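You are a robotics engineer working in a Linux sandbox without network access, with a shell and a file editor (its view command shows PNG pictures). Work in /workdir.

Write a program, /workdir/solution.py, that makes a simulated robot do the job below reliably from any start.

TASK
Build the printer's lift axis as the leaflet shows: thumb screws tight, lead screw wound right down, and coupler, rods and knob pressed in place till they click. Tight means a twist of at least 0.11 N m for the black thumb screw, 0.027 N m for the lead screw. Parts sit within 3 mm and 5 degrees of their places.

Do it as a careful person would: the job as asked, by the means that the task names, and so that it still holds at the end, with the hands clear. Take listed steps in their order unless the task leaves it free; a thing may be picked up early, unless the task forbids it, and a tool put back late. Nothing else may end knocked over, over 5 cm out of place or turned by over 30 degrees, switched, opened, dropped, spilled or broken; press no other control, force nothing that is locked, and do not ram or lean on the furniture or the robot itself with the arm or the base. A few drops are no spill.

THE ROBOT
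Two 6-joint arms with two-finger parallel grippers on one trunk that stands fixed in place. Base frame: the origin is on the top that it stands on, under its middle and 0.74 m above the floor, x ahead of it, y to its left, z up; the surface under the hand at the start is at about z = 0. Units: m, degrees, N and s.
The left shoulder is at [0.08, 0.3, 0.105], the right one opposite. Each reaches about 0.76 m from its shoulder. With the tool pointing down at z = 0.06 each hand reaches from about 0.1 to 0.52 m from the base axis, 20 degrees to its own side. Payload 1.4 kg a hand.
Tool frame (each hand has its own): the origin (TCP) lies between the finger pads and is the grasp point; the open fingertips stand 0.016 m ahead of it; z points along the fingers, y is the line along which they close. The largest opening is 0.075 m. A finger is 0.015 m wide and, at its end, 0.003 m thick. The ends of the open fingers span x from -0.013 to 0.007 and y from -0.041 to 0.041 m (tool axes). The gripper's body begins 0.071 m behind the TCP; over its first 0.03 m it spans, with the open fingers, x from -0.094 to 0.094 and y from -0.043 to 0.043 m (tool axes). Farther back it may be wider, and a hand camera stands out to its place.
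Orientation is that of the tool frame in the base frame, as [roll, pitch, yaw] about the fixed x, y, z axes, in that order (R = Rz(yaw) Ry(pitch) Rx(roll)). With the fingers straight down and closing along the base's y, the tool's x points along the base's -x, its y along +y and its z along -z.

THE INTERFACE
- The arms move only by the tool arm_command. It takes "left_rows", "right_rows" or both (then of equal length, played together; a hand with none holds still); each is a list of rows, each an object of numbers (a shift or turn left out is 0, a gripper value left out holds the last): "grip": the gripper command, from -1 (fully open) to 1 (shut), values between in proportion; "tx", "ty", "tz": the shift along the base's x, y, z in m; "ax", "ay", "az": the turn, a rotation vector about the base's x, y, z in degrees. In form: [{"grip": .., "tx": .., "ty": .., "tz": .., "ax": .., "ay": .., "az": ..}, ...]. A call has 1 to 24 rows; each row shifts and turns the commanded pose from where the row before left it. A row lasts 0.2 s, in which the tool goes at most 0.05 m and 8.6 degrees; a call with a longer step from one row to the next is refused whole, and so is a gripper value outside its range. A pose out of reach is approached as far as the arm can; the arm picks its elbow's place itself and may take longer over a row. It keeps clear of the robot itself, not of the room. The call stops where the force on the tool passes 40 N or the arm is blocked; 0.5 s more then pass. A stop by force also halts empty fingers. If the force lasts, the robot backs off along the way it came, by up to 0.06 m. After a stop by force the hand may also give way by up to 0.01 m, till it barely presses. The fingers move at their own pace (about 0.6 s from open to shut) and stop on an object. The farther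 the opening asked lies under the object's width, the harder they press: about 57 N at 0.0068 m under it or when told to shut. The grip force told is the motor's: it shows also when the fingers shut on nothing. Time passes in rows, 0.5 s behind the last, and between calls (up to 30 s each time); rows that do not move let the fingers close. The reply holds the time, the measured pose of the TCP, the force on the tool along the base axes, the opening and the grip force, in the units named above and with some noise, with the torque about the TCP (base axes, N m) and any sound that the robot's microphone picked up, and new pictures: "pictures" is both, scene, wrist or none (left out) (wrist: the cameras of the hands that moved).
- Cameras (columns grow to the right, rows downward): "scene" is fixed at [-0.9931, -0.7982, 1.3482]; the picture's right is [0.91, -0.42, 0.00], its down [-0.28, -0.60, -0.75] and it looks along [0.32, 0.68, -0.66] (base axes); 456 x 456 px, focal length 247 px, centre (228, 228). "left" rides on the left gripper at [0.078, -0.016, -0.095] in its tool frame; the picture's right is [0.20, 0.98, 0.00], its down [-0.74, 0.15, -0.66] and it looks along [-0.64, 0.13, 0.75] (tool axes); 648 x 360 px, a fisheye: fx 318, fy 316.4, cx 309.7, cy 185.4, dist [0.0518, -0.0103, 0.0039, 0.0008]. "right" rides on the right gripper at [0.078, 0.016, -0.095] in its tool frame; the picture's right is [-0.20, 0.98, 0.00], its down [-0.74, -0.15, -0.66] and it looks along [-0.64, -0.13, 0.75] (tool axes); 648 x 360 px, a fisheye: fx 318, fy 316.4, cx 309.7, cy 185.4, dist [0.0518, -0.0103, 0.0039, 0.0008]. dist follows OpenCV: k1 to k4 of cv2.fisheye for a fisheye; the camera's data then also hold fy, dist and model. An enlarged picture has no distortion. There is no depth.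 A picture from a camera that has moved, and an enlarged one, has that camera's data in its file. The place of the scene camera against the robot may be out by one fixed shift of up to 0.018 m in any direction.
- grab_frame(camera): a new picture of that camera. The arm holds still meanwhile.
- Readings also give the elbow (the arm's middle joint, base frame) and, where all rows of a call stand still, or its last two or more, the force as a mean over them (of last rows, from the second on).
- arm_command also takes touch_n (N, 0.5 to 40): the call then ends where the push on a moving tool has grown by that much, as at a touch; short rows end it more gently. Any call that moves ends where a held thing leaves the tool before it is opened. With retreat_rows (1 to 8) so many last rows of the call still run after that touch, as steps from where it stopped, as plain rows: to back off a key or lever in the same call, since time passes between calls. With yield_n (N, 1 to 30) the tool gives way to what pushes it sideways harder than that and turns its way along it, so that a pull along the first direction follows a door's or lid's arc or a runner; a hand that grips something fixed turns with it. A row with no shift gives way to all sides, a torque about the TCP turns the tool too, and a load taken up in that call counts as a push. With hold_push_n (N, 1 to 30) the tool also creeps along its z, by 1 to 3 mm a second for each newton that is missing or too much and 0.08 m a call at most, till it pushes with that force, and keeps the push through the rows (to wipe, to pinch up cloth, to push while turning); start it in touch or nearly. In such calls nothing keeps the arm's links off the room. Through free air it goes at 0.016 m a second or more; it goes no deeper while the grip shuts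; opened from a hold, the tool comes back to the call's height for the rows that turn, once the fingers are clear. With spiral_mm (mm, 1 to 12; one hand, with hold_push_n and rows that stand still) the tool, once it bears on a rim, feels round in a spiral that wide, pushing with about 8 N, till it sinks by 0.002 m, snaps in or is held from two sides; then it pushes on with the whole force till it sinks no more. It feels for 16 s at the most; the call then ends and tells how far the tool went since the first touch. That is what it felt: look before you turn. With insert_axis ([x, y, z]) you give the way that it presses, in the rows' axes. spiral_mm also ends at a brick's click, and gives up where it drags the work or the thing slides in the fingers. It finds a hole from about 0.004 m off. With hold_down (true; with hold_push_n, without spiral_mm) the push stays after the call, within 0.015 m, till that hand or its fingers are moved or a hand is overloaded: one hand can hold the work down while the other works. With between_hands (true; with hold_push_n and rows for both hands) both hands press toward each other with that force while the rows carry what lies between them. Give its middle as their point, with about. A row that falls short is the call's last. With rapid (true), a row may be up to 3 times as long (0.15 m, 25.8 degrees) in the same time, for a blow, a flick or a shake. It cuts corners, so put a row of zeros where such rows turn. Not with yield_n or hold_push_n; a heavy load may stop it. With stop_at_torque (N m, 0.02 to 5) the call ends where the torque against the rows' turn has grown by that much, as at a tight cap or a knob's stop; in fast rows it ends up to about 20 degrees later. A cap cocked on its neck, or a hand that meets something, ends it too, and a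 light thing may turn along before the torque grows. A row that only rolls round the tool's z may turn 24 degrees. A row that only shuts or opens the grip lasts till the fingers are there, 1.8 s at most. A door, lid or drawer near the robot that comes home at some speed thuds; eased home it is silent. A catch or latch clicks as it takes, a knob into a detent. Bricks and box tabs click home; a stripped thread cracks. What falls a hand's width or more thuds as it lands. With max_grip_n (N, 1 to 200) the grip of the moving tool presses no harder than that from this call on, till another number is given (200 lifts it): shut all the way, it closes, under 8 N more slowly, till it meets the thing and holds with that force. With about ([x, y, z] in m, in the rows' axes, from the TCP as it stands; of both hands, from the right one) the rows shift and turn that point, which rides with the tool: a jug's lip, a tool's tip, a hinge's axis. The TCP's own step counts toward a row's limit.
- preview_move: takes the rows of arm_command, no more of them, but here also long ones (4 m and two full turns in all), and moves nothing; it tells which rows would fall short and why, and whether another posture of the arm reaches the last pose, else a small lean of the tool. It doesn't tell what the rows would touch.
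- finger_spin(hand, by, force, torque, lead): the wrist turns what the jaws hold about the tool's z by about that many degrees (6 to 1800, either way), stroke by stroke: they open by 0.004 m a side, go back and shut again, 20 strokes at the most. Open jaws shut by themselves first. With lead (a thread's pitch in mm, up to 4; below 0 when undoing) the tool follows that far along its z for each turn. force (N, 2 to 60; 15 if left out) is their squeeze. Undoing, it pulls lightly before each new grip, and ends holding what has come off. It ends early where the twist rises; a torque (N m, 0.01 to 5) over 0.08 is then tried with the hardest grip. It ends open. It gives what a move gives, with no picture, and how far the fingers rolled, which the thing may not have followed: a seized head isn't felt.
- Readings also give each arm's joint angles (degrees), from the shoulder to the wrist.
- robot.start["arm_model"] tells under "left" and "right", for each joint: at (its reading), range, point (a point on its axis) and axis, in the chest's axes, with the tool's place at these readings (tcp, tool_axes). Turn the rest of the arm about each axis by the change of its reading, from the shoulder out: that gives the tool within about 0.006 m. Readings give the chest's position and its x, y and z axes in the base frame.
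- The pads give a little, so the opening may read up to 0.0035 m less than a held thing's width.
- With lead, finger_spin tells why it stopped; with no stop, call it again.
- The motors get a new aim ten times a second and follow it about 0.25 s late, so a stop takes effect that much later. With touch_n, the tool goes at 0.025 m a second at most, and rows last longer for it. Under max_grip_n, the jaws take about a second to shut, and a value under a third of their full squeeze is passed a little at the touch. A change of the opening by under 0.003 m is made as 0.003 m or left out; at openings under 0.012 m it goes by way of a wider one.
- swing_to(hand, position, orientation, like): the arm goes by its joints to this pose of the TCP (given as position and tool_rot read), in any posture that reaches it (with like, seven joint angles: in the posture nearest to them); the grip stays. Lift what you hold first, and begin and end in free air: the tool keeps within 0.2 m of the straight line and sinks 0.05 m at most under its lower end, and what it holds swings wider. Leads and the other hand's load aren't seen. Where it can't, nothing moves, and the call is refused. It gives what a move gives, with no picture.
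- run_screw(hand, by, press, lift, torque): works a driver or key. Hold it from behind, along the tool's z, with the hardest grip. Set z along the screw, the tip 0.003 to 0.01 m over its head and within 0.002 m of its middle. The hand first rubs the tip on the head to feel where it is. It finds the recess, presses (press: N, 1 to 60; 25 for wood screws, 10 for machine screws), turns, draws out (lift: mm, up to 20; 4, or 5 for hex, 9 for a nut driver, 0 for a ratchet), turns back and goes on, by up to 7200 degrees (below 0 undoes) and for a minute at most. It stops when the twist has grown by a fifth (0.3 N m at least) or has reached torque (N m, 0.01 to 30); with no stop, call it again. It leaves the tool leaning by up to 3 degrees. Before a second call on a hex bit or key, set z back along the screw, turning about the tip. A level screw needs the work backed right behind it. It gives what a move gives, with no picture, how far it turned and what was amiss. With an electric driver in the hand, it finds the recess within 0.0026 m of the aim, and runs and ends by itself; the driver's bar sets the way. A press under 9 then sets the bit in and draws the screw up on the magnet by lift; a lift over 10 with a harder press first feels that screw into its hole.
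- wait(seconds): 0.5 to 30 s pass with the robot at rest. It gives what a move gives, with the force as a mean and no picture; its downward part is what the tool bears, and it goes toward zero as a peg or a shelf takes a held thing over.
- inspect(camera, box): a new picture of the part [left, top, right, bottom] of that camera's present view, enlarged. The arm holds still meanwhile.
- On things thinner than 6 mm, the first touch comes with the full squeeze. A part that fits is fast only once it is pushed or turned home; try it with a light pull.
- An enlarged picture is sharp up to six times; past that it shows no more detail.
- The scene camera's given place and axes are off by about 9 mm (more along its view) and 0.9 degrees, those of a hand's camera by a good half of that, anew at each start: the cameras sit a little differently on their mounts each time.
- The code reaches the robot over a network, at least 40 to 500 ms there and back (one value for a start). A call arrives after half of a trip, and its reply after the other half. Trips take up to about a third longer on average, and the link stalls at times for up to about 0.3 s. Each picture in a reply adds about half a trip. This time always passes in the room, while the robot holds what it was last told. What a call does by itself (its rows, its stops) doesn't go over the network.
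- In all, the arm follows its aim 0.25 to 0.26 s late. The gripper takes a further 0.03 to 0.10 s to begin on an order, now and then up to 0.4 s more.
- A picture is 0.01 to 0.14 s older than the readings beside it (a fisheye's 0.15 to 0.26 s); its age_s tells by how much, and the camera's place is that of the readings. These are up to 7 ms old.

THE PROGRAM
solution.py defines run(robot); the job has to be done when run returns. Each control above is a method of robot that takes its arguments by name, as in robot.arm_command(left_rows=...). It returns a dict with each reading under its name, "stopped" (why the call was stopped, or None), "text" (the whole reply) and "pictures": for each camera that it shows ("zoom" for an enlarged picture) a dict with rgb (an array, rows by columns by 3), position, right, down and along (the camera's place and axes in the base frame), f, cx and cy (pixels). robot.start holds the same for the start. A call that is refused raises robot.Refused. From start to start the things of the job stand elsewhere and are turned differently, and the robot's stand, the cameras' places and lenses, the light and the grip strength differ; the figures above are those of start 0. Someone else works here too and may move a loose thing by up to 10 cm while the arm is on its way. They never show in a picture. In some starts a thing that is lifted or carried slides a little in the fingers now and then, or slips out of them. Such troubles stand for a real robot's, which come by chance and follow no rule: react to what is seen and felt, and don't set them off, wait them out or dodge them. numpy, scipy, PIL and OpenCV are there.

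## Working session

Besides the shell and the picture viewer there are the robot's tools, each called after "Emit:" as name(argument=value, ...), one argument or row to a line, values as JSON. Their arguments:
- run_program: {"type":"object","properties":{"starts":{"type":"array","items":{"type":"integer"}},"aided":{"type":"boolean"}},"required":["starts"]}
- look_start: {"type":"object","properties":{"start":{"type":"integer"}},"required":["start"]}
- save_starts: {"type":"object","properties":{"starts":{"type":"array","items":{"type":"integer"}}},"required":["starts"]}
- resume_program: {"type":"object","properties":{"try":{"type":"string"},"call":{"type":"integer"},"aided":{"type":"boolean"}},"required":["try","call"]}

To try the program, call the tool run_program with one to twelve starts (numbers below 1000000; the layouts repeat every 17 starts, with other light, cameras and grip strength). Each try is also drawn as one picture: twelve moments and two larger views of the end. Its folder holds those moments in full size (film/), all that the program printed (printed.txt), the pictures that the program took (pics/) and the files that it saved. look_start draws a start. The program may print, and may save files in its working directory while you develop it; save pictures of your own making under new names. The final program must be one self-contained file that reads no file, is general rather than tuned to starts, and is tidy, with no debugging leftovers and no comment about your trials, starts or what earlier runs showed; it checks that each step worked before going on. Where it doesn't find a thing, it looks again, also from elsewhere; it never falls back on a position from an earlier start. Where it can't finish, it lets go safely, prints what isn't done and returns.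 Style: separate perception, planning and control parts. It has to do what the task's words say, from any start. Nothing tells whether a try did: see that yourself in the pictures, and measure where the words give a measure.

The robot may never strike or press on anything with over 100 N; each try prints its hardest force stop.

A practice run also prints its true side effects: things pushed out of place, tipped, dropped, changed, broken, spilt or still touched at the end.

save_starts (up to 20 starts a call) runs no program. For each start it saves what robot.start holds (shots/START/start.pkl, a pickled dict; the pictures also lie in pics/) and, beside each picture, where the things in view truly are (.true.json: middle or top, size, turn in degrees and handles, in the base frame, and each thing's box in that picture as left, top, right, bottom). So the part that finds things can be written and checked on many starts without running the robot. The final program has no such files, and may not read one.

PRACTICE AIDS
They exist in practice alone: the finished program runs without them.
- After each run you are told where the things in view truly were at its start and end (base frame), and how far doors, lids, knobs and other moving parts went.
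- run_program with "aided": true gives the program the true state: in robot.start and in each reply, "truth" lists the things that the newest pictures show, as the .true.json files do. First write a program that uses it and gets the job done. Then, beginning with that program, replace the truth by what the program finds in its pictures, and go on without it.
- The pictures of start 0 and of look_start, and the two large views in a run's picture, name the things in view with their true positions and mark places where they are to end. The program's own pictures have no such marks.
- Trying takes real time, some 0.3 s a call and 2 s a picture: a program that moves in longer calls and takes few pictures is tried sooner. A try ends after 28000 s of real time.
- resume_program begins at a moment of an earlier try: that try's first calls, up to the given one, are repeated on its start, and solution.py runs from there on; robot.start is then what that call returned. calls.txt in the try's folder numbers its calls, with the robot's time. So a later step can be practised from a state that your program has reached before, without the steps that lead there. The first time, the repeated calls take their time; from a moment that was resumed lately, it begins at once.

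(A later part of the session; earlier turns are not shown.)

```bash
cd /workdir; cat dev/src/j_job.py dev/src/j_find.py
```

```text
# ======================================================================================
# The job
# ======================================================================================

TRIES = 8
MISHAPS = (Setback, ArithmeticError, LookupError, ValueError)


class Job:
    """The steps of the leaflet, each checked and tried again after a setback."""

    def __init__(self, robot):
        self.belief = Belief()
        self.link = Link(robot, self.belief)
        self.eyes, self.planner = Eyes(self.link, self.belief), Planner(self.link, self.belief)
        self.hands = Hands(self.link, self.belief, self.eyes, self.planner)
        self.finder = Finder(self.hands)
        self.cameras, self.clicked, self.lost = [], set(), []
        self.steps = [('find the parts', self.finder.survey), ('turn the foot into reach', self.ready_foot)]
        for name in SEATS:
            self.steps.append((f'fit the {name}', self.fit, name))
            if name == 'screw 2':
                self.steps += [('run screw 1 in', self.tighten, 'screw 1', 1), ('tighten screw 2', self.tighten, 'screw 2', 3),
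                               ('tighten screw 1', self.tighten, 'screw 1', 3)]
            if name == 'lead screw':
                self.steps.append(('wind the lead screw down', self.wind_down, name))

    def run(self):
        try:
            while self.steps:
                TRACE('step', title=self.steps[0][0], job=self)
                self.persist(*self.steps[0][1:])
                self.steps.pop(0)
            print('The lift axis is built.')
        except MISHAPS as mishap:
            print(f'Stopped, as {mishap}. Not done:', ', '.join(step[0] for step in self.steps))
        self.withdraw()

    # ---- Setbacks

    def persist(self, action, *arguments):
        mishap, self.belief.unlucky = None, {hand: [] for hand in HANDS}
        for attempt in range(TRIES):
            try:
                if mishap:
                    self.recover(mishap, attempt)
                return action(*arguments)
            except MISHAPS as new:
                mishap = new
                TRACE('mishap', error=new)
                for hand in HANDS:
                    self.belief.unlucky[hand].append(self.belief.true_joints(hand))
        raise mishap

    def recover(self, mishap, attempt):
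        """Finds what has been dropped or moved, and sets a part down whose grasp does not serve."""
        for hand in HANDS:
            self.hands.arms[hand].find_aim()
            name = self.hands.dropped(hand)
            if name:
                self.note_fall(name)
                self.hands.open_to(hand, self.hands.hold[hand].width + SPARE_TO_LEAVE)
        if isinstance(mishap, Missing):
            self.lost.append(mishap.name)
        while self.lost:
            self.finder.refind(self.lost[0])
            self.lost = [name for name in self.lost if name != self.lost[0]]
        if isinstance(mishap, BadGrasp) or attempt % 3 == 0:
            for hand in HANDS:
                self.set_down(hand)

    def note_fall(self, name):
        """A part that slips out right above its seat is first looked for there."""
        self.lost.append(name)
        if name in SEATS:
            seat, pose = SEATS[name], self.belief.relative('foot', name)[0]
            if norm((pose - seat.pose)[:2, 3]) < 0.006:
                self.belief.put(name, 'foot', moved(seat.pose, seat.rest * Z), spread([0.7, 0.7, 2], 1))

    def set_down(self, hand):
        name = self.belief.held_by(hand)
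        if name:
            self.put(hand, name, self.planner.refuge(hand, name, self.hands.hold[hand]))

    def withdraw(self):
        """Empties the hands and takes them clear of the work."""
        for action, hand in itertools.product((self.set_down, self.hands.park), HANDS):
            try:
                self.hands.arms[hand].find_aim()
                self.hands.dropped(hand)
                action(hand)
            except MISHAPS as mishap:
                print(f'The {hand} hand is not clear, as {mishap}.')

    # ---- Steps

    def ready_foot(self):
        """Shifts and turns the foot a little where the hands could not reach all seats."""
        hand = self.belief.parent['foot']
        if hand in HANDS:
            self.set_down(hand)
        site = self.planner.foot_site()
        move = site is not None and self.planner.direct('foot', self.belief.pose('foot'), Seat(site, parent='base'), hold_of('foot'))
        TRACE('site', site=site is not None and (site[:2, 3].round(3), round(yaw_of(site))), move=move and move.cost)
        if move:
            self.hands.take('foot', move)
            self.put(move.hand, 'foot', move.seat)
            if not self.finder.sight('foot'):
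                raise Missing('foot')

    def fit(self, name):
        seat = SEATS[name]
        if name not in self.belief.local:
            raise Missing(name)
        if not self.sits(name):
            self.clicked.discard(name)
            self.put(self.fetch(name), name, seat)
            self.check(name)
        if seat.push and name not in self.clicked:
            self.press(name)
            self.check(name)
            if name not in self.clicked:
                raise Setback(f'the {name} does not click')

    def sits(self, name):
        """Whether a part lies on its seat as it should before it is pressed or wound."""
        if self.belief.parent[name] != 'foot':
            return False
        off, angle = self.planner.misfit(name)
        loose = name not in self.clicked and SEATS[name].rest > 0
        return norm(off[:2]) < 0.003 + 0.004 * loose and -0.004 < off[2] < 0.003 + SEATS[name].rest * loose and angle < 4 + 3 * loose

    def check(self, name):
        seen = self.eyes.track(self.cameras, name, SEATED_DOUBTS) or self.finder.sight(name, SEATED_DOUBTS)
        TRACE('check', name=name, seen=seen, off=self.planner.misfit(name)[0] * 1e3, angle=self.planner.misfit(name)[1])
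        if not seen:
            raise Missing(name)
        if name == 'coupler' and name not in self.clicked:
            self.finder.tell_ends(name)
        if not self.sits(name):
            raise Setback(f'the {name} does not sit in its place')

    def fetch(self, name):
        """Gets a part into a hand that can bring it to its seat; gives that hand."""
        for _ in range(4):
            if self.belief.parent[name] in HANDS:
                return self.belief.parent[name]
            move = self.planner.transfer(name, SEATS[name])
            if move is None:
                raise Missing(name)
            TRACE('move', name=name, hand=move.hand, cost=move.cost, tilt=180 - lean_of(move.grasp), pinch=apply(move.grasp, PINCH), relay=move.seat is not SEATS[name] and move.seat.pose[:3, 3].round(3).tolist())
            self.hands.take(name, move)
            if move.seat is not SEATS[name]:
                self.put(move.hand, name, move.seat)
        raise Setback(f'the {name} does not come into a good grasp')

    def put(self, hand, name, seat):
        fitting = Fitting(self.hands, hand, name, seat)
        fitting.arrive()
        fitting.lower()
        self.finish(fitting)

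    def press(self, name):
        move = self.planner.pressing(name, SEATS[name])
        if move is None:
            raise Setback(f'no hand can press the {name}')
        TRACE('pressing', name=name, hand=move.hand, cost=move.cost, tilt=180 - lean_of(move.grasp), pinch=apply(move.grasp, PINCH))
        self.hands.grasp(name, move)
        self.finish(Fitting(self.hands, move.hand, name, SEATS[name], in_place=True))

    def finish(self, fitting):
        try:
            if fitting.seat.push:
                fitting.press()
        finally:
            if fitting.seat.push and fitting.clicked():
                self.clicked.add(fitting.name)
            self.cameras = fitting.cameras
            fitting.release()

    def tighten(self, name, stops):
        self.fit(name)
        with Winding(self.hands, name) as winding:
            winding.till_stopped(stops)
        self.cameras = winding.cameras
        self.belief.loosen(name, spread([0.1, 0.1, 1.5], 0.1))
        self.check(name)
        if winding.height() > 0.002:
            raise Setback(f'the {name} has stopped short of the strap')

    def wind_down(self, name):
        self.fit(name)
        with Winding(self.hands, name) as winding:
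            winding.till_slipping()
        if not self.finder.gauge(name, winding.cameras[::-1]):
            raise Setback(f'the thread of the {name} is not to be seen')
        if winding.height() > 0.003:
            raise Setback(f'the {name} has stopped short of its place')
        self.belief.put(name, 'foot', SEATS[name].pose, spread(0.3, 0.1))


def run(robot):
    Job(robot).run()


# The parts that lie loose on the table, the larger ones first, and where the stand has a hole to fit each of the others.
LOOSE = ('stand', 'carriage', 'top block', 'strap', 'motor', 'knob', 'coupler', 'bushing 1', 'bushing 2', 'sleeve 1', 'sleeve 2')
RACKED = {'rod 1': seat_at(84, 0, 5), 'rod 2': seat_at(42, 0, 5), 'lead screw': seat_at(0, 0, 5),
          'screw 1': seat_at(-42, 0, 9.8), 'screw 2': seat_at(-84, 0, 9.8)}
LOOSE_IN_HOLE = spread([0.4, 0.4, 0.6], [1.3, 1.3, 0.01])
SEATED_DOUBTS = [spread(0.01, 0.01), spread([1.5, 1.5, 8], [3, 3, 4])]


class Finder:
    """Finds the parts: roughly in wide pictures from several places, then exactly in a close one."""

    def __init__(self, hands):
        self.hands, self.belief, self.eyes, self.planner = hands, hands.belief, hands.eyes, hands.planner
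        self.sightings, self.disturbed = {hand: [] for hand in HANDS}, set()

    def survey(self):
        """Learns the arms' errors, the places of all parts, and what else stands on the table."""
        for hand in HANDS:
            self.hands.rise(hand)
        shots = self.look_round()
        if 'foot' not in self.belief.local:
            shots += self.look_round(-12)
        if 'foot' not in self.belief.local:
            raise Setback('the foot is not to be seen')
        for hand in HANDS:
            self.calibrate(hand, 4)
        table = TableMap(self.belief, shots, known=['foot'])
        for name in LOOSE:
            for pose in self.candidates(table, name)[:1]:
                self.belief.put(name, 'base', pose, spread(5, 5))
        tall = [Block(self.belief.pose(name), (0.11, 0.022, 0.18)) for name in self.belief.parts() if name == 'stand']
        self.planner.clutter = [Clutter(TableMap(self.belief, shots, known=self.belief.parts())), *tall]
        for hand in HANDS:
            self.calibrate(hand, 8)
        table = TableMap(self.belief, shots, known=['foot'])
        for name in sorted(set(LOOSE) & set(self.belief.parts()), key=lambda name: -self.belief.pose(name)[1, 3]):
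            self.find_among(name, self.candidates(table, name, self.belief.pose(name)[:3, 3]))
        self.empty_stand()
        for again in (False, True):
            if again and not set(SEATS) <= set(self.belief.local):
                shots = self.look_round()
                table = TableMap(self.belief, shots, known=['foot'])
            for name in SEATS:
                if name not in self.belief.local:
                    self.find_among(name, self.candidates(table, name))
        self.planner.clutter = [Clutter(TableMap(self.belief, shots, known=self.belief.parts()))]
        TRACE('survey', shots=shots)

    def look_round(self, turned=0):
        """Wide pictures of the whole table from high above it."""
        shots = []
        for hand in HANDS[::-1]:
            self.hands.park(OTHER[hand])
            if not self.sightings[hand]:
                self.eyes.measure_fingers(hand)
            for posture in SURVEY_POSTURES:
                self.hands.assume(hand, posture + [turned, 0, 0, 0, 0, 0])
                shots.append(self.eyes.shot(hand))
                if len(self.sightings[hand]) < 8:
                    self.sight_foot(hand, shots[-1].view)
        return shots

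    def sight_foot(self, hand, view=None):
        if self.sightings[hand]:
            seen = self.eyes.measure(hand, 'foot', least_support=0.55)
        else:
            seen = self.eyes.spot_foot(hand, view or self.eyes.wide(hand))
        if seen:
            self.sightings[hand].append(self.belief.true_joints(hand))

    def calibrate(self, hand, count):
        """Looks at the foot from postures unlike those so far, till it has been seen so often."""
        target, tried = apply(self.belief.pose('foot'), 0.02 * Z), list(self.sightings[hand])
        while len(self.sightings[hand]) < count and len(tried) < count + 6:
            self.hands.park(OTHER[hand])
            q, cost = self.planner.lookouts(hand, target, (0.2, 0.26, 0.32, 0.39, 0.46), (40, 52, 64, 76), berth=0.0295)
            if not self.hands.take_post(hand, q, cost - (cdist(q, tried).min(1) / 25 if tried else 0)):
                break
            tried.append(self.belief.true_joints(hand))
            self.sight_foot(hand)

    def rests(self, name):
        """The ways a part may lie: one with flat sides lies as it was laid out till it has gone missing."""
        return resting_poses(name)[:1 if symmetry_of(name) and name not in self.disturbed else None]

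    def candidates(self, table, name, near=None, least_merit=0.22):
        """Poses at which the map suggests a part and nothing else is known; parts lie near their kit's foot or stand."""
        racked = name in RACKED and 'stand' in self.belief.local
        if near is None:
            near = (self.belief.pose('stand') @ RACKED[name] if racked else self.belief.pose('foot'))[:3, 3]
        blocks, found = TRUNK + self.planner.parts(name), []
        for merit, pose in table.candidates(name, self.rests(name), least_merit):
            heart = apply(pose, heart_of(name))
            if min(block.distance(np.array([[*heart[:2], block.pose[2, 3]]]))[0] for block in blocks) > 0.004:
                found.append(((1.5 if racked else 0.5) * norm(heart - near) - merit, pose))
        return [pose for _, pose in sorted(found, key=lambda candidate: candidate[0])]

    def find_among(self, name, poses):
        """Looks closely at the likeliest of some poses, each from up to two places; true when the part is found."""
        for pose in poses[:3]:
            heart, tried = apply(pose, heart_of(name)), []
            for _ in range(2):
                self.belief.put(name, 'base', pose, spread(5, 5))
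                hand = self.view_of(heart, tried, (0.17, 0.21, 0.26, 0.32) if reach_of(name) < 0.1 else (0.28, 0.34))
                if hand and (self.recognise(hand, name, pose) or self.glance(hand, name, heart)):
                    return True
        self.belief.forget(name)
        return False

    def recognise(self, hand, name, pose):
        """Makes sure of a part that is thought to lie at about this pose in a camera's view."""
        yaw = yaw_of(pose) if symmetry_of(name) and lean_of(pose) < 1 else 0.0
        self.belief.put(name, 'base', on_table(*apply(pose, heart_of(name))[:2], yaw), spread([5, 5, 0.3], 0.05))
        before = self.belief.snapshot()
        if self.eyes.identify(hand, name, self.rests(name), 0.72 if kind_of(name) == 'screw' else 0.55):
            if name not in ('coupler', 'lead screw') or self.tell_ends(name):
                return True
        else:
            self.belief.go_back(before)
        self.belief.forget(name)
        return False

    def glance(self, hand, name, near):
        """Looks round a spot for a part that has rolled or been pushed away from it."""
        table = TableMap(self.belief, [self.eyes.shot(hand)], known=self.belief.parts())
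        poses = [pose for pose in self.candidates(table, name, near, 0.4) if 0.008 < norm(apply(pose, heart_of(name)) - near) < 0.2]
        return any(self.recognise(hand, name, pose) for pose in poses[:2])

    def tell_ends(self, name):
        """Tells a coupler's ends apart by its bores and a lead screw's by its thread; true once that is done."""
        tried = []
        for _ in range(3):
            pose = self.belief.pose(name)
            hand = self.view_of(apply(pose, heart_of(name)), tried, (0.15, 0.19, 0.24, 0.3), (22, 32, 42, 54, 70),
                                pose[:3, 2] if name == 'coupler' else None)
            if hand and self.eyes.track([hand], name, resting_doubts(name, pose)):
                as_thought = self.eyes.read_bore(hand, name) if name == 'coupler' else self.eyes.thread_is_low(hand, name)
                if as_thought is False:
                    self.belief.reframe(name, end_for_end(name))
                if as_thought is not None:
                    return True
        return False

    def view_of(self, target, tried, distances, elevations=(42, 54, 66), along=None):
        """Points the handier camera at a spot from a place not yet tried; gives its hand."""
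        for hand in sorted(HANDS, key=lambda hand: norm(target - shoulder(hand))):
            self.hands.park(OTHER[hand])
            q, cost = self.planner.lookouts(hand, target, distances, elevations, tried=tried, along=along)
            if self.hands.take_post(hand, q, cost):
                tried.append(self.belief.pose(camera_of(hand))[:3, 3])
                return hand
        return None

    def empty_stand(self):
        """Finds which parts stand in the stand's holes."""
        if 'stand' not in self.belief.local:
            return
        tried, unsure = [], list(RACKED)
        for _ in range(3):
            hand = self.view_of(apply(self.belief.pose('stand'), 0.1 * Z), tried, (0.28, 0.33, 0.38), (26, 34, 42),
                                self.belief.pose('stand')[:3, 1])
            stand = hand and self.belief.relative(camera_of(hand), 'stand')[0]
            view = hand and self.eyes.close(hand, apply(stand, list(itertools.product((-0.115, 0.115), (-0.025, 0.025), (0, 0.18)))))
            if not view or not self.eyes.measure(hand, 'stand', view):
                continue
            if len(unsure) == len(RACKED):
                self.eyes.orient_stand(hand, view, [RACKED['rod 1'], RACKED['rod 2']])
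            for name in list(unsure):
                self.belief.put(name, 'stand', RACKED[name], LOOSE_IN_HOLE)
                seen = self.eyes.measure(hand, name, view)
                if not seen:
                    self.belief.forget(name)
                if seen or seen is False and kind_of(name) == 'screw':
                    unsure.remove(name)
            if not unsure:
                break

    def sight(self, name, doubts=None):
        """Looks at a part where it should be, from up to three places; gives the hand that saw it, or None."""
        tried, denied = [], 0
        distances = (0.17, 0.21, 0.26, 0.32) if reach_of(name) < 0.08 else (0.26, 0.32, 0.38)
        while len(tried) < 3 and denied < 2:
            pose = self.belief.pose(name)
            hand = self.view_of(apply(pose, heart_of(name)), tried, distances, (22, 34, 46, 58))
            if not hand:
                break
            if self.belief.parent[name] != 'base':
                self.eyes.track([hand], self.belief.parent[name], resting_doubts('foot', np.eye(4)))
            seen = self.eyes.track([hand], name, doubts or resting_doubts(name, pose))
            if seen:
                return hand
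            denied += seen is False
        return None

    def gauge(self, name, cameras):
        """Measures how high the lead screw stands by the end of its thread; true once that is done."""
        tried = []
        for attempt in range(4):
            if attempt:
                cameras = [self.view_of(apply(self.belief.pose(name), THREAD_END * Z), tried, (0.18, 0.23, 0.29), (12, 22, 34))]
            for hand in filter(None, cameras):
                rise = self.eyes.thread_rise(hand, name) if self.eyes.measure(hand, name) else None
                if rise is not None:
                    self.belief.reframe(name, shift(z=rise))
                    return True
        return False

    def refind(self, name):
        """Finds a part that was missed: where it was, with what it stands in, or elsewhere."""
        parent = self.belief.parent.get(name)
        if parent in ('foot', 'stand') and not self.sight(parent):
            self.search(parent)
        fell = parent == 'base' and apply(self.belief.pose(name), corners_of(shape_of(name)))[:, 2].min() > 0.008
        if not parent or fell or not self.sight(name, SEATED_DOUBTS if parent == 'foot' else None):
            self.search(name)

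    def search(self, name):
        """Finds a part anew, and with it the parts that it carries."""
        self.disturbed.add(name)
        if name not in self.belief.local:
            return self.scour(name, None, 0.065)
        last = self.belief.pose(name)
        riders = {rider: self.belief.local[rider] for rider in self.belief.parts() if self.belief.parent[rider] == name}
        tallest = max([0.065] + [apply(pose, top_of(rider))[2] for rider, pose in riders.items()])
        for part in (name, *riders):
            self.belief.forget(part)
        try:
            self.scour(name, apply(last, heart_of(name)) * [1, 1, 0], tallest)
        finally:
            if name in ('foot', 'stand'):
                if name not in self.belief.local:
                    self.belief.put(name, 'base', last, resting_doubts(name, last)[1])
                self.belief.reframe(name, turn(Z, 180 * (self.belief.pose(name)[:3, 0] @ last[:3, 0] < 0)))
            for rider, pose in riders.items():
                self.belief.put(rider, name, pose, LOOSE_IN_HOLE)

    def scour(self, name, last, height):
        """Searches round the place where a part was last, then the whole table; the arms stay above its height."""
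        clutter = self.planner.clutter
        try:
            for everywhere in (False, False, True) if last is not None else (True,):
                keep_off = [] if last is None else [Block(shift(*last), (*[0.12 + reach_of(name)] * 2, height), True)]
                if everywhere:
                    self.planner.clutter = clutter + keep_off + [Block(shift(0.3, 0, 0), (1, 1, 0.065))]
                    shots = self.look_round()
                else:
                    self.planner.clutter, shots, tried = clutter + keep_off, [], []
                    for _ in range(3):
                        hand = self.view_of(last, tried, (0.28, 0.33, 0.4), (50, 62, 74))
                        shots += [self.eyes.shot(hand)] if hand else []
                self.planner.clutter = clutter + keep_off * (height > 0.07)
                poses = self.candidates(TableMap(self.belief, shots, known=self.belief.parts()), name, last) if shots else []
                taken = lambda pose: clutter[0].distance(apply(pose, heart_of(name))[None] * [1, 1, 0])[0] <= 0
                if self.find_among(name, [pose for pose in poses if last is None or not taken(pose)]):
                    if last is None:
                        clutter[0].erase(blocks_of(name, self.belief.pose(name)), 0.02)
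                    return
        finally:
            self.planner.clutter = clutter
        raise Setback(f'the {name} is not to be found')
```

```bash
cd /workdir; cat dev/src/g_plan.py; cat dev/lg; cat dev/exp.py
```

```text
# ======================================================================================
# Planning
# ======================================================================================

class Block:
    """A box or an upright cylinder (in its own frame) that the arms keep clear of."""

    def __init__(self, pose, half, is_round=False):
        self.pose, self.half, self.is_round = pose, np.array(half, float), is_round
        self.extent = np.abs(pose[:3, :3]) @ self.half

    def distance(self, points):
        over = np.abs((points - self.pose[:3, 3]) @ self.pose[:3, :3])
        if self.is_round:
            over = np.c_[np.hypot(over[:, 0], over[:, 1]) - self.half[0], over[:, 2] - self.half[2]]
        else:
            over -= self.half
        return np.sqrt((np.maximum(over, 0) ** 2).sum(1)) + np.minimum(over.max(1), 0)


class Clutter:
    """All that stands on the table beside the known parts, from its height on each cell of a map."""

    def __init__(self, table):
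        self.cell, self.ground = 2 * table.CELL, table.grid[1::2, 1::2] - table.CELL / 2
        self.heights = cv2.dilate(table.heights(), np.ones((2, 2)))[1::2, 1::2]
        self.low, self.levels = np.r_[self.ground[0, 0], 0.0], np.arange(0, 0.33, self.cell)
        self.extent = (np.r_[self.heights.shape, len(self.levels)] - 1) * self.cell / 2
        self.pose = shift(*self.low + self.extent)
        self.erase(TRUNK, 0.03)

    def erase(self, blocks, margin):
        """Takes the cells under and round known things out of the clutter."""
        ground = np.c_[self.ground.reshape(-1, 2), np.zeros(self.heights.size)]
        self.heights[np.min([block.distance(ground) for block in blocks], 0).reshape(self.heights.shape) < margin] = 0
        self.field = distance_transform_edt(self.heights[..., None] <= self.levels) * self.cell - self.cell / 2

    def distance(self, points):
        return map_coordinates(self.field, ((points - self.low) / self.cell).T, order=1, mode='nearest')


def blocks_of(name, pose):
    found = []
    for solid in shape_of(name):
        low, high = bounds([solid])
        found.append(Block(pose @ shift(*(low + high) / 2), (high - low) / 2, solid.circle is not None))
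    return found


TRUNK = [Block(shift(0, 0, 0.25), (0.042, 0.042, 0.25), True),
         Block(np.eye(4), (0.062, 0.062, 0.015), True),
         *(Block(shift(*shoulder(hand)), (0.044, 0.044, 0.064), True) for hand in HANDS),
         *(Block(shift(*shoulder(hand)), (0.038, 0.102, 0.012)) for hand in HANDS)]
WIDE_BERTH = 0.03
OWN_BERTH = np.array([14, 14, 14, 6, 6, 6, 6]) * MM


def gaps(centres, radii, blocks):
    """How far each ball is from the table and the blocks, up to a wide berth."""
    points, radius = centres.reshape(-1, 3), np.broadcast_to(radii, centres.shape[:-1]).ravel()
    gap = np.minimum(points[:, 2] - radius, WIDE_BERTH)
    if len(points):
        reach = radius + WIDE_BERTH
        low, high = (points - reach[:, None]).T.copy(), (points + reach[:, None]).T.copy()
        least, most = low.min(1), high.max(1)
        for block in blocks:
            a, b = block.pose[:3, 3] - block.extent, block.pose[:3, 3] + block.extent
            if (b > least).all() and (a < most).all():
                near = np.flatnonzero((low[2] < b[2]) & (low[0] < b[0]) & (high[0] > a[0])
                                      & (low[1] < b[1]) & (high[1] > a[1]))
                gap[near] = np.minimum(gap[near], block.distance(points[near]) - radius[near])
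    return gap.reshape(centres.shape[:-1])


def body_balls(belief, hand, q, opening):
    """Balls of an arm at one or more postures, as the other arm must avoid them."""
    fingers = finger_balls(opening)
    centres, radii = arm_balls(belief.links(hand, q), np.vstack([fingers[-26:], fingers[:20:3], hand_balls(hand)]))
    return centres.reshape(-1, 3), np.broadcast_to(radii, centres.shape[:-1]).ravel()


class Space:
    """The room as one arm meets it, with its fingers at some opening and perhaps a part in them."""

    def __init__(self, belief, hand, blocks, opening, cargo=None, other=None):
        self.belief, self.hand, self.blocks, self.other = belief, hand, blocks + TRUNK, other
        self.fingers = finger_balls(opening)
        self.on_tool = np.vstack([self.fingers, hand_balls(hand)] + ([] if cargo is None else [cargo]))

    def slack(self, q):
        """Degrees left to the nearest joint limit; negative beyond it."""
        reading = q - self.belief.errors[self.hand][0]
        return np.nan_to_num(np.minimum(reading - LOWEST, HIGHEST - reading).min(-1), nan=-90.0)

    def clearance(self, q):
        """The least gap between the arm and anything else, for each posture. The body needs more."""
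        q = np.atleast_2d(q)
        centres, radii = arm_balls(self.belief.links(self.hand, q), self.on_tool)
        count = len(self.on_tool)
        moving = np.r_[:count, count + BELOW_ELBOW:len(radii)]
        gap = gaps(centres[:, moving], radii[moving], self.blocks).min(1)
        gap = np.minimum(gap, wrist_reach(q) - 0.055)
        coarse = np.r_[:len(self.fingers):5, len(self.fingers):count]
        own = count + np.arange(BELOW_ELBOW)
        apart = np.linalg.norm(centres[:, coarse, None] - centres[:, None, own], axis=-1)
        gap = np.minimum(gap, (apart - radii[coarse, None] - radii[own] - OWN_BERTH).min((1, 2)))
        if self.other is not None:
            mine = np.r_[coarse, count + BELOW_ELBOW - 2:len(radii)]
            apart = cdist(centres[:, mine].reshape(-1, 3), self.other[0]) - self.other[1]
            gap = np.minimum(gap, (apart.min(1).reshape(len(q), -1) - radii[mine]).min(1) - 0.02)
        return gap

    def ill_luck(self, q):
        """A cost for postures like those at which something has just gone wrong."""
        away = np.linalg.norm((q[:, None] - np.reshape(self.belief.unlucky[self.hand], (-1, 6))) * JOINT_SWEEP, axis=-1)
        return 0.8 * np.exp(-(away / 0.07) ** 2).sum(1)

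    def postures(self, poses, least_slack=2.0):
        """Joint angles and clearance for tool poses; the clearance is -1 out of reach."""
        q = self.belief.solve(self.hand, poses)
        gap = np.full(q.shape[:-1], -1.0)
        reachable = self.slack(q) >= least_slack
        if reachable.any():
            chosen = q[reachable]
            gap[reachable] = np.concatenate([self.clearance(chosen[i:i + 400]) for i in range(0, len(chosen), 400)])
        return q, gap

    def route(self, start, goal, berth=0.018):
        """Postures that lead from start to goal in straight legs of the joints, or None.

        The way keeps a berth from all things, but near its ends only as much as these have."""
        rng, nodes = np.random.default_rng(0), np.array([start, goal])
        at_ends, blocked, free = self.clearance(nodes) - 0.002, set(), set()

        def clear(q):
            away = cdist(q * JOINT_SWEEP, np.array([start, goal]) * JOINT_SWEEP)
            needed = (at_ends + np.maximum(0, 0.2 * away - 0.008)).min(1)
            return self.clearance(q) >= np.minimum(berth, needed)

        for count in (0, 30, 90, 200):
            stones = self.stepping_stones(start, goal, count, rng)
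            nodes = np.vstack([nodes, stones[clear(stones)]]) if len(stones) else nodes
            lengths = cdist(nodes * JOINT_SWEEP, nodes * JOINT_SWEEP) + 0.03
            for a, b in blocked:
                lengths[a, b] = lengths[b, a] = 0
            for _ in range(200):
                before, way = dijkstra(lengths, indices=1, return_predecessors=True)[1], [0]
                if before[0] < 0:
                    break
                while way[-1] != 1:
                    way.append(before[way[-1]])
                for a, b in zip(way, way[1:]):
                    if (a, b) not in free and not clear(np.linspace(nodes[a], nodes[b], int(lengths[a, b] / 0.012))).all():
                        blocked.add((a, b))
                        lengths[a, b] = lengths[b, a] = 0
                        break
                    free.add((a, b))
                else:
                    return nodes[way[1:]]
        return None

    def stepping_stones(self, start, goal, count, rng):
        """Postures between two others and above them, and some a little way from either."""
        if not count:
            return np.zeros((0, 6))
        share = np.clip(rng.uniform(-0.4, 1.4, (count, 1)), 0, 1)
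        lifted = rng.uniform([-25, -50, -40, -45, -20, -25], [25, 5, 25, 20, 20, 25], (count, 6))
        q = start + share * (goal - start) + lifted * rng.uniform(0.2, 1.2, (count, 1))
        near = []
        for T in self.belief.frames(self.hand, np.array([start, goal]))[:, 6]:
            near += [moved(T, rise * Z) for rise in (0.03, 0.06, 0.1) if count < 50]
            for back, aside, tilt in rng.uniform([0, -0.08, -25], [0.08, 0.03, 25], (count // 6, 3)):
                near.append(T @ shift(aside, 0, -back) @ turn(Y, tilt))
        q = np.vstack([q, self.belief.solve(self.hand, np.array(near))])
        return q[self.slack(q) > 2]


JOINT_SWEEP = np.radians([0.35, 0.4, 0.38, 0.27, 0.2, 0.14])


def viewing_poses(mount, target, distances, elevations, rolls, asides):
    """Tool poses whose camera sees the target from these places, past the fingertips and so many degrees aside."""
    grids = np.meshgrid(distances, elevations, np.arange(0, 360, 12), rolls, (8, 17), asides)
    d, elevation, azimuth, roll, past, aside = (grid.ravel() for grid in grids)
    sight = Rotation.from_euler('ZYX', np.c_[azimuth, elevation, roll], degrees=True)
    axis = sight * Rotation.from_euler('YZ', np.c_[-past, aside], degrees=True)
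    camera = np.tile(np.eye(4), (len(d), 1, 1))
    camera[:, :3, :3] = axis.as_matrix() @ np.c_[Y, Z, X]
    camera[:, :3, 3] = target - d[:, None] * sight.apply(X)
    return camera @ inverse(mount)
#!/bin/bash
# lg RUN [from-regex] : log without good fits
f=$(ls -d /workdir/runs/$1* | head -1)/log.txt
awk -v r="${2:-.}" '$0~r{p=1} p' $f | grep -vE "^ +[~^]+$|^Traceback|^  File .*(exp|solution).py" | awk '!/fit#/ || /BAD/' | cut -c1-${W:-230}
"""dev helpers for aided experiments"""
from lib import *
class X_: pass
def setup(robot):
    TRACE.open();x=Job(robot);TRACE.link=x.link;TRACE.truth=robot.start.get('truth',[]);TRACE.seen.append(TRACE.truth);TRACE.note=note
    return x
def layout_truth(s):
    import glob;u=[]
    for f in sorted(glob.glob('/workdir/shots/%d/pics/*.true.json'%(s%17))):
        d=json.load(open(f));d=d if isinstance(d,list) else d.get('things',d)
        u+=[t for t in d if not any(t['name']==v['name'] and norm(np.subtract(t['centre'],v['centre']))<0.005 for v in u)]
    return u
def all_truth():
    u=[]
    for d in TRACE.seen[::-1]:
        for k in set(t['name'] for t in d):
            have=[v for v in u if v['name']==k];most=2 if k in('black thumb screw','guide rod','stop sleeve','brass bushing','leaflet') else 1
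            for t in d:
                if t['name']==k and sum(v['name']==k for v in u)<most and not any(norm(np.subtract(t['centre'],v['centre']))<0.02 for v in have): u.append(t)
    return u
def true_pose(t):
    k=TRUE[t['name']];T=on_table(*t['centre'][:2],t['yaw']+90*(k=='strap'),t['centre'][2])@turn(Y,t['tilt'])
    return T@shift(*-middle_of(k))
def from_truth(x,truth):
    b=x.belief;x.planner.clutter=[]
    for t in truth:
        if t['name'] in TRUE:
            k=TRUE[t['name']];n=k
            if k in('screw','rod','sleeve','bushing'): n=k+(' 2' if k+' 1' in b.local else ' 1')
            if k=='foot' and k in b.local: continue
            T=true_pose(t)
            if t['tilt']==0 and k not in('rod','lead screw','screw'): T[2,3]=0
            b.put(n,'base',T,resting_doubts(n,T)[0]*6)
        elif t['name']=='leaflet': x.planner.clutter.append(Block(on_table(*t['centre'][:2],t['yaw'],t['centre'][2]),np.array(t['size'])/2))
        else: x.planner.clutter.append(Block(on_table(*t['centre'][:2],t['yaw'],t['centre'][2]),np.array(t['size'])/2))
    if not any(t['name']=='leaflet' for t in truth): x.planner.clutter.append(Block(shift(0.6,0.3,0.13),(0.1,0.45,0.135)))
    L=b.pose('lead screw');b.put('stand','base',on_table(L[0,3],L[1,3],90),spread([2,2,0.2],[0.1,0.1,0.5]))
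def lift(x):
    for h in HANDS:
        a=x.arms[h];p=a.pose()[:3,3]
        a.glide(shift(p[0],p[1],0.14)@turn(Y,-3)@frame(a.pose()[:3,:3]),rest=0);a.glide(shift(p[0]-0.01,p[1],0.23)@turn(Y,-20)@frame(a.pose()[:3,:3]),pace=1,rest=0)
        a.glide(shift(min(p[0],0.26),p[1],0.23)@frame(a.pose()[:3,:3]),pace=1,rest=0)
def calibrate(x,h,n=7):
    b=x.belief;x.eyes.measure_fingers(h)
    F=b.pose('foot')[:3,3]+[0,0,0.02];sp=x.planner.space(h)
    P=viewing_poses(b.local[camera_of(h)],F,[0.2,0.26,0.32],[40,50,60,70,80],np.arange(0,360,10),[14],[-25,0,25]);q,g=sp.postures(P,6)
    ok=(g>=0.0299)&(P[:,2,3]>0.115)&(P[:,0,3]<0.33);q=q[ok];P=P[ok];w=np.array([1,1,1,1,1,0.6])
    first=np.argmax(P[:,2,3]-0.001*np.linalg.norm(q-x.arms[h].joints(),axis=1));ch=[first]
    while len(ch)<n: ch.append(np.argmax(cdist(q*w,q[ch]*w).min(1)))
    order=[ch.pop(0)]
    while ch: order.append(ch.pop(int(np.argmin(cdist(q[[order[-1]]],q[ch])[0]))))
    for k,i in enumerate(order):
        x.hands.travel(h,q[i],0.028)
        if k==0:
            v=x.eyes.wide(h);T=b.relative(camera_of(h),'foot')[0]
            m=(likeness('teal',v.tones(cv2.blur(v.smooth,(3,3))))>0.5).astype(np.uint8);_,lab,stt,cen=cv2.connectedComponentsWithStats(m)
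            c0=v.project(apply(T,[0,0,0.02]));j=1+np.argmax(stt[1:,4]/(100+np.linalg.norm(cen[1:]-c0,axis=1)))
            G=frame(Rotation.from_rotvec(np.cross(v.rays(c0),v.rays(cen[j]))).as_matrix())@T
            b.constrain(camera_of(h),'foot',G,np.linalg.inv(spread(6,10)))
        x.eyes.measure(h,'foot')
    report(x,h)
def report(x,h):
    b=x.belief;TRACE.say(h,'errors',b.errors[h].round(2).tolist(),'mount',b.local[camera_of(h)][:3,3].round(4),'sd',np.sqrt(np.diag(b.relative('base',h)[2])).round(4))
def truth_of(x,name):
    p=apply(x.belief.pose(name),middle_of(name));c=[t for t in TRACE.truth if TRUE.get(t['name'])==kind_of(name)]
    if not c: return None
    t=min(c,key=lambda t:norm(t['centre']-p));return (t['centre'],t['yaw'],t['tilt'],'est',p.round(4).tolist(),round(yaw_of(x.belief.pose(name)),1),round(lean_of(x.belief.pose(name)),1))
def snap(x,h,name,tag):
    b=x.belief;T=b.relative(camera_of(h),name)[0];c=corners_of(shape_of(name));v=x.eyes.close(h,apply(T,c+0.012*np.sign(c-middle_of(name))))
    if v is not None: cv2.imwrite(tag+'.jpg',v.rgb[::-1,::-1,::-1])

def save(x,name):
    r=x.link.robot;x.link.robot=None;pickle.dump((x,TRACE.calls),open(name+'.ck','wb'));x.link.robot=r;TRACE.say('CHECKPOINT',name,TRACE.calls)
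def restore(robot,run,name):
    TRACE.open();x,TRACE.calls=pickle.load(open(rundir(run)+'/'+name+'.ck','rb'));x.link.robot=robot;TRACE.note=note;TRACE.link=x.link;TRACE.truth=robot.start.get('truth',[])
    return patch(x)
def guarded(f):
    import traceback
    def run(robot):
        try: f(robot)
        except Exception: TRACE.say('CRASH',traceback.format_exc());print(traceback.format_exc()[-300:])
    return run
def steps(x,names):
    for n in names:
        for k in range(3):
            try:
                if n not in x.belief.local: raise Missing(n)
                h=x.belief.parent[n] if x.belief.parent[n] in HANDS else x.job.fetch(n);break
            except Missing as e: TRACE.say('MISSING',e);x.job.finder.search(n)
            except Setback as e: TRACE.say('SETBACK',e)
        else: raise Setback('gave up')
        save(x,'held '+n)
        x.job.put(h,n,SEATS[n]);TRACE.say('truth',n,truth_of(x,n),truth_of(x,'foot'))
        save(x,n)
def note(j):
    """true misfits of the parts on the foot (newest truth)"""
    tr=all_truth();F=[t for t in tr if t['name']=='axis foot'];out=[]
    if not F or 'foot' not in j.belief.local: return ''
    F=F[0];T=on_table(*F['centre'][:2],F['yaw'])
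    if abs(wrap(yaw_of(j.belief.pose('foot'))-F['yaw']))>90: T=T@turn(Z,180)
    for n in [n for n in SEATS if j.belief.parent.get(n)=='foot'][-2:]:
        p=apply(T@SEATS[n].pose,middle_of(n));c=[t for t in tr if TRUE.get(t['name'])==kind_of(n)]
        if c: t=min(c,key=lambda t:norm(t['centre']-p));out.append('%s %s/%d'%(n,((t['centre']-p)*1e3).round().astype(int).tolist(),t['tilt']))
    if len(j.steps)>1 and j.steps[0][0].startswith('turn the foot'): compare(j)
    return 'foot %s %d | '%(F['centre'][:2],F['yaw'])+' | '.join(out)
def compare(x):
    b=x.belief;tr=all_truth();out=[]
    for n in b.parts():
        p=apply(b.pose(n),middle_of(n));c=[t for t in tr if TRUE.get(t['name'])==kind_of(n)]
        if c: t=min(c,key=lambda t:norm(t['centre']-p));out.append('%s %s %d/%d'%(n,((p-t['centre'])*1e3).round().astype(int).tolist(),lean_of(b.pose(n)),t['tilt']))
    TRACE.say('COMPARE',' | '.join(out),'ABSENT',[n for n in SEATS if n not in b.local])
def ck(run,n=None):
    f=rundir(run)+'/%s.ck'%n if n else sorted(__import__('glob').glob(rundir(run)+'/*.ck'))[-1]
    x,_=pickle.load(open(f,'rb'));return patch(x)
def patch(x):
    if not hasattr(x.belief,'unlucky'): x.belief.unlucky={h:[] for h in HANDS}
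    if not hasattr(x.finder,'disturbed'): x.finder.disturbed=set()
    return x
```

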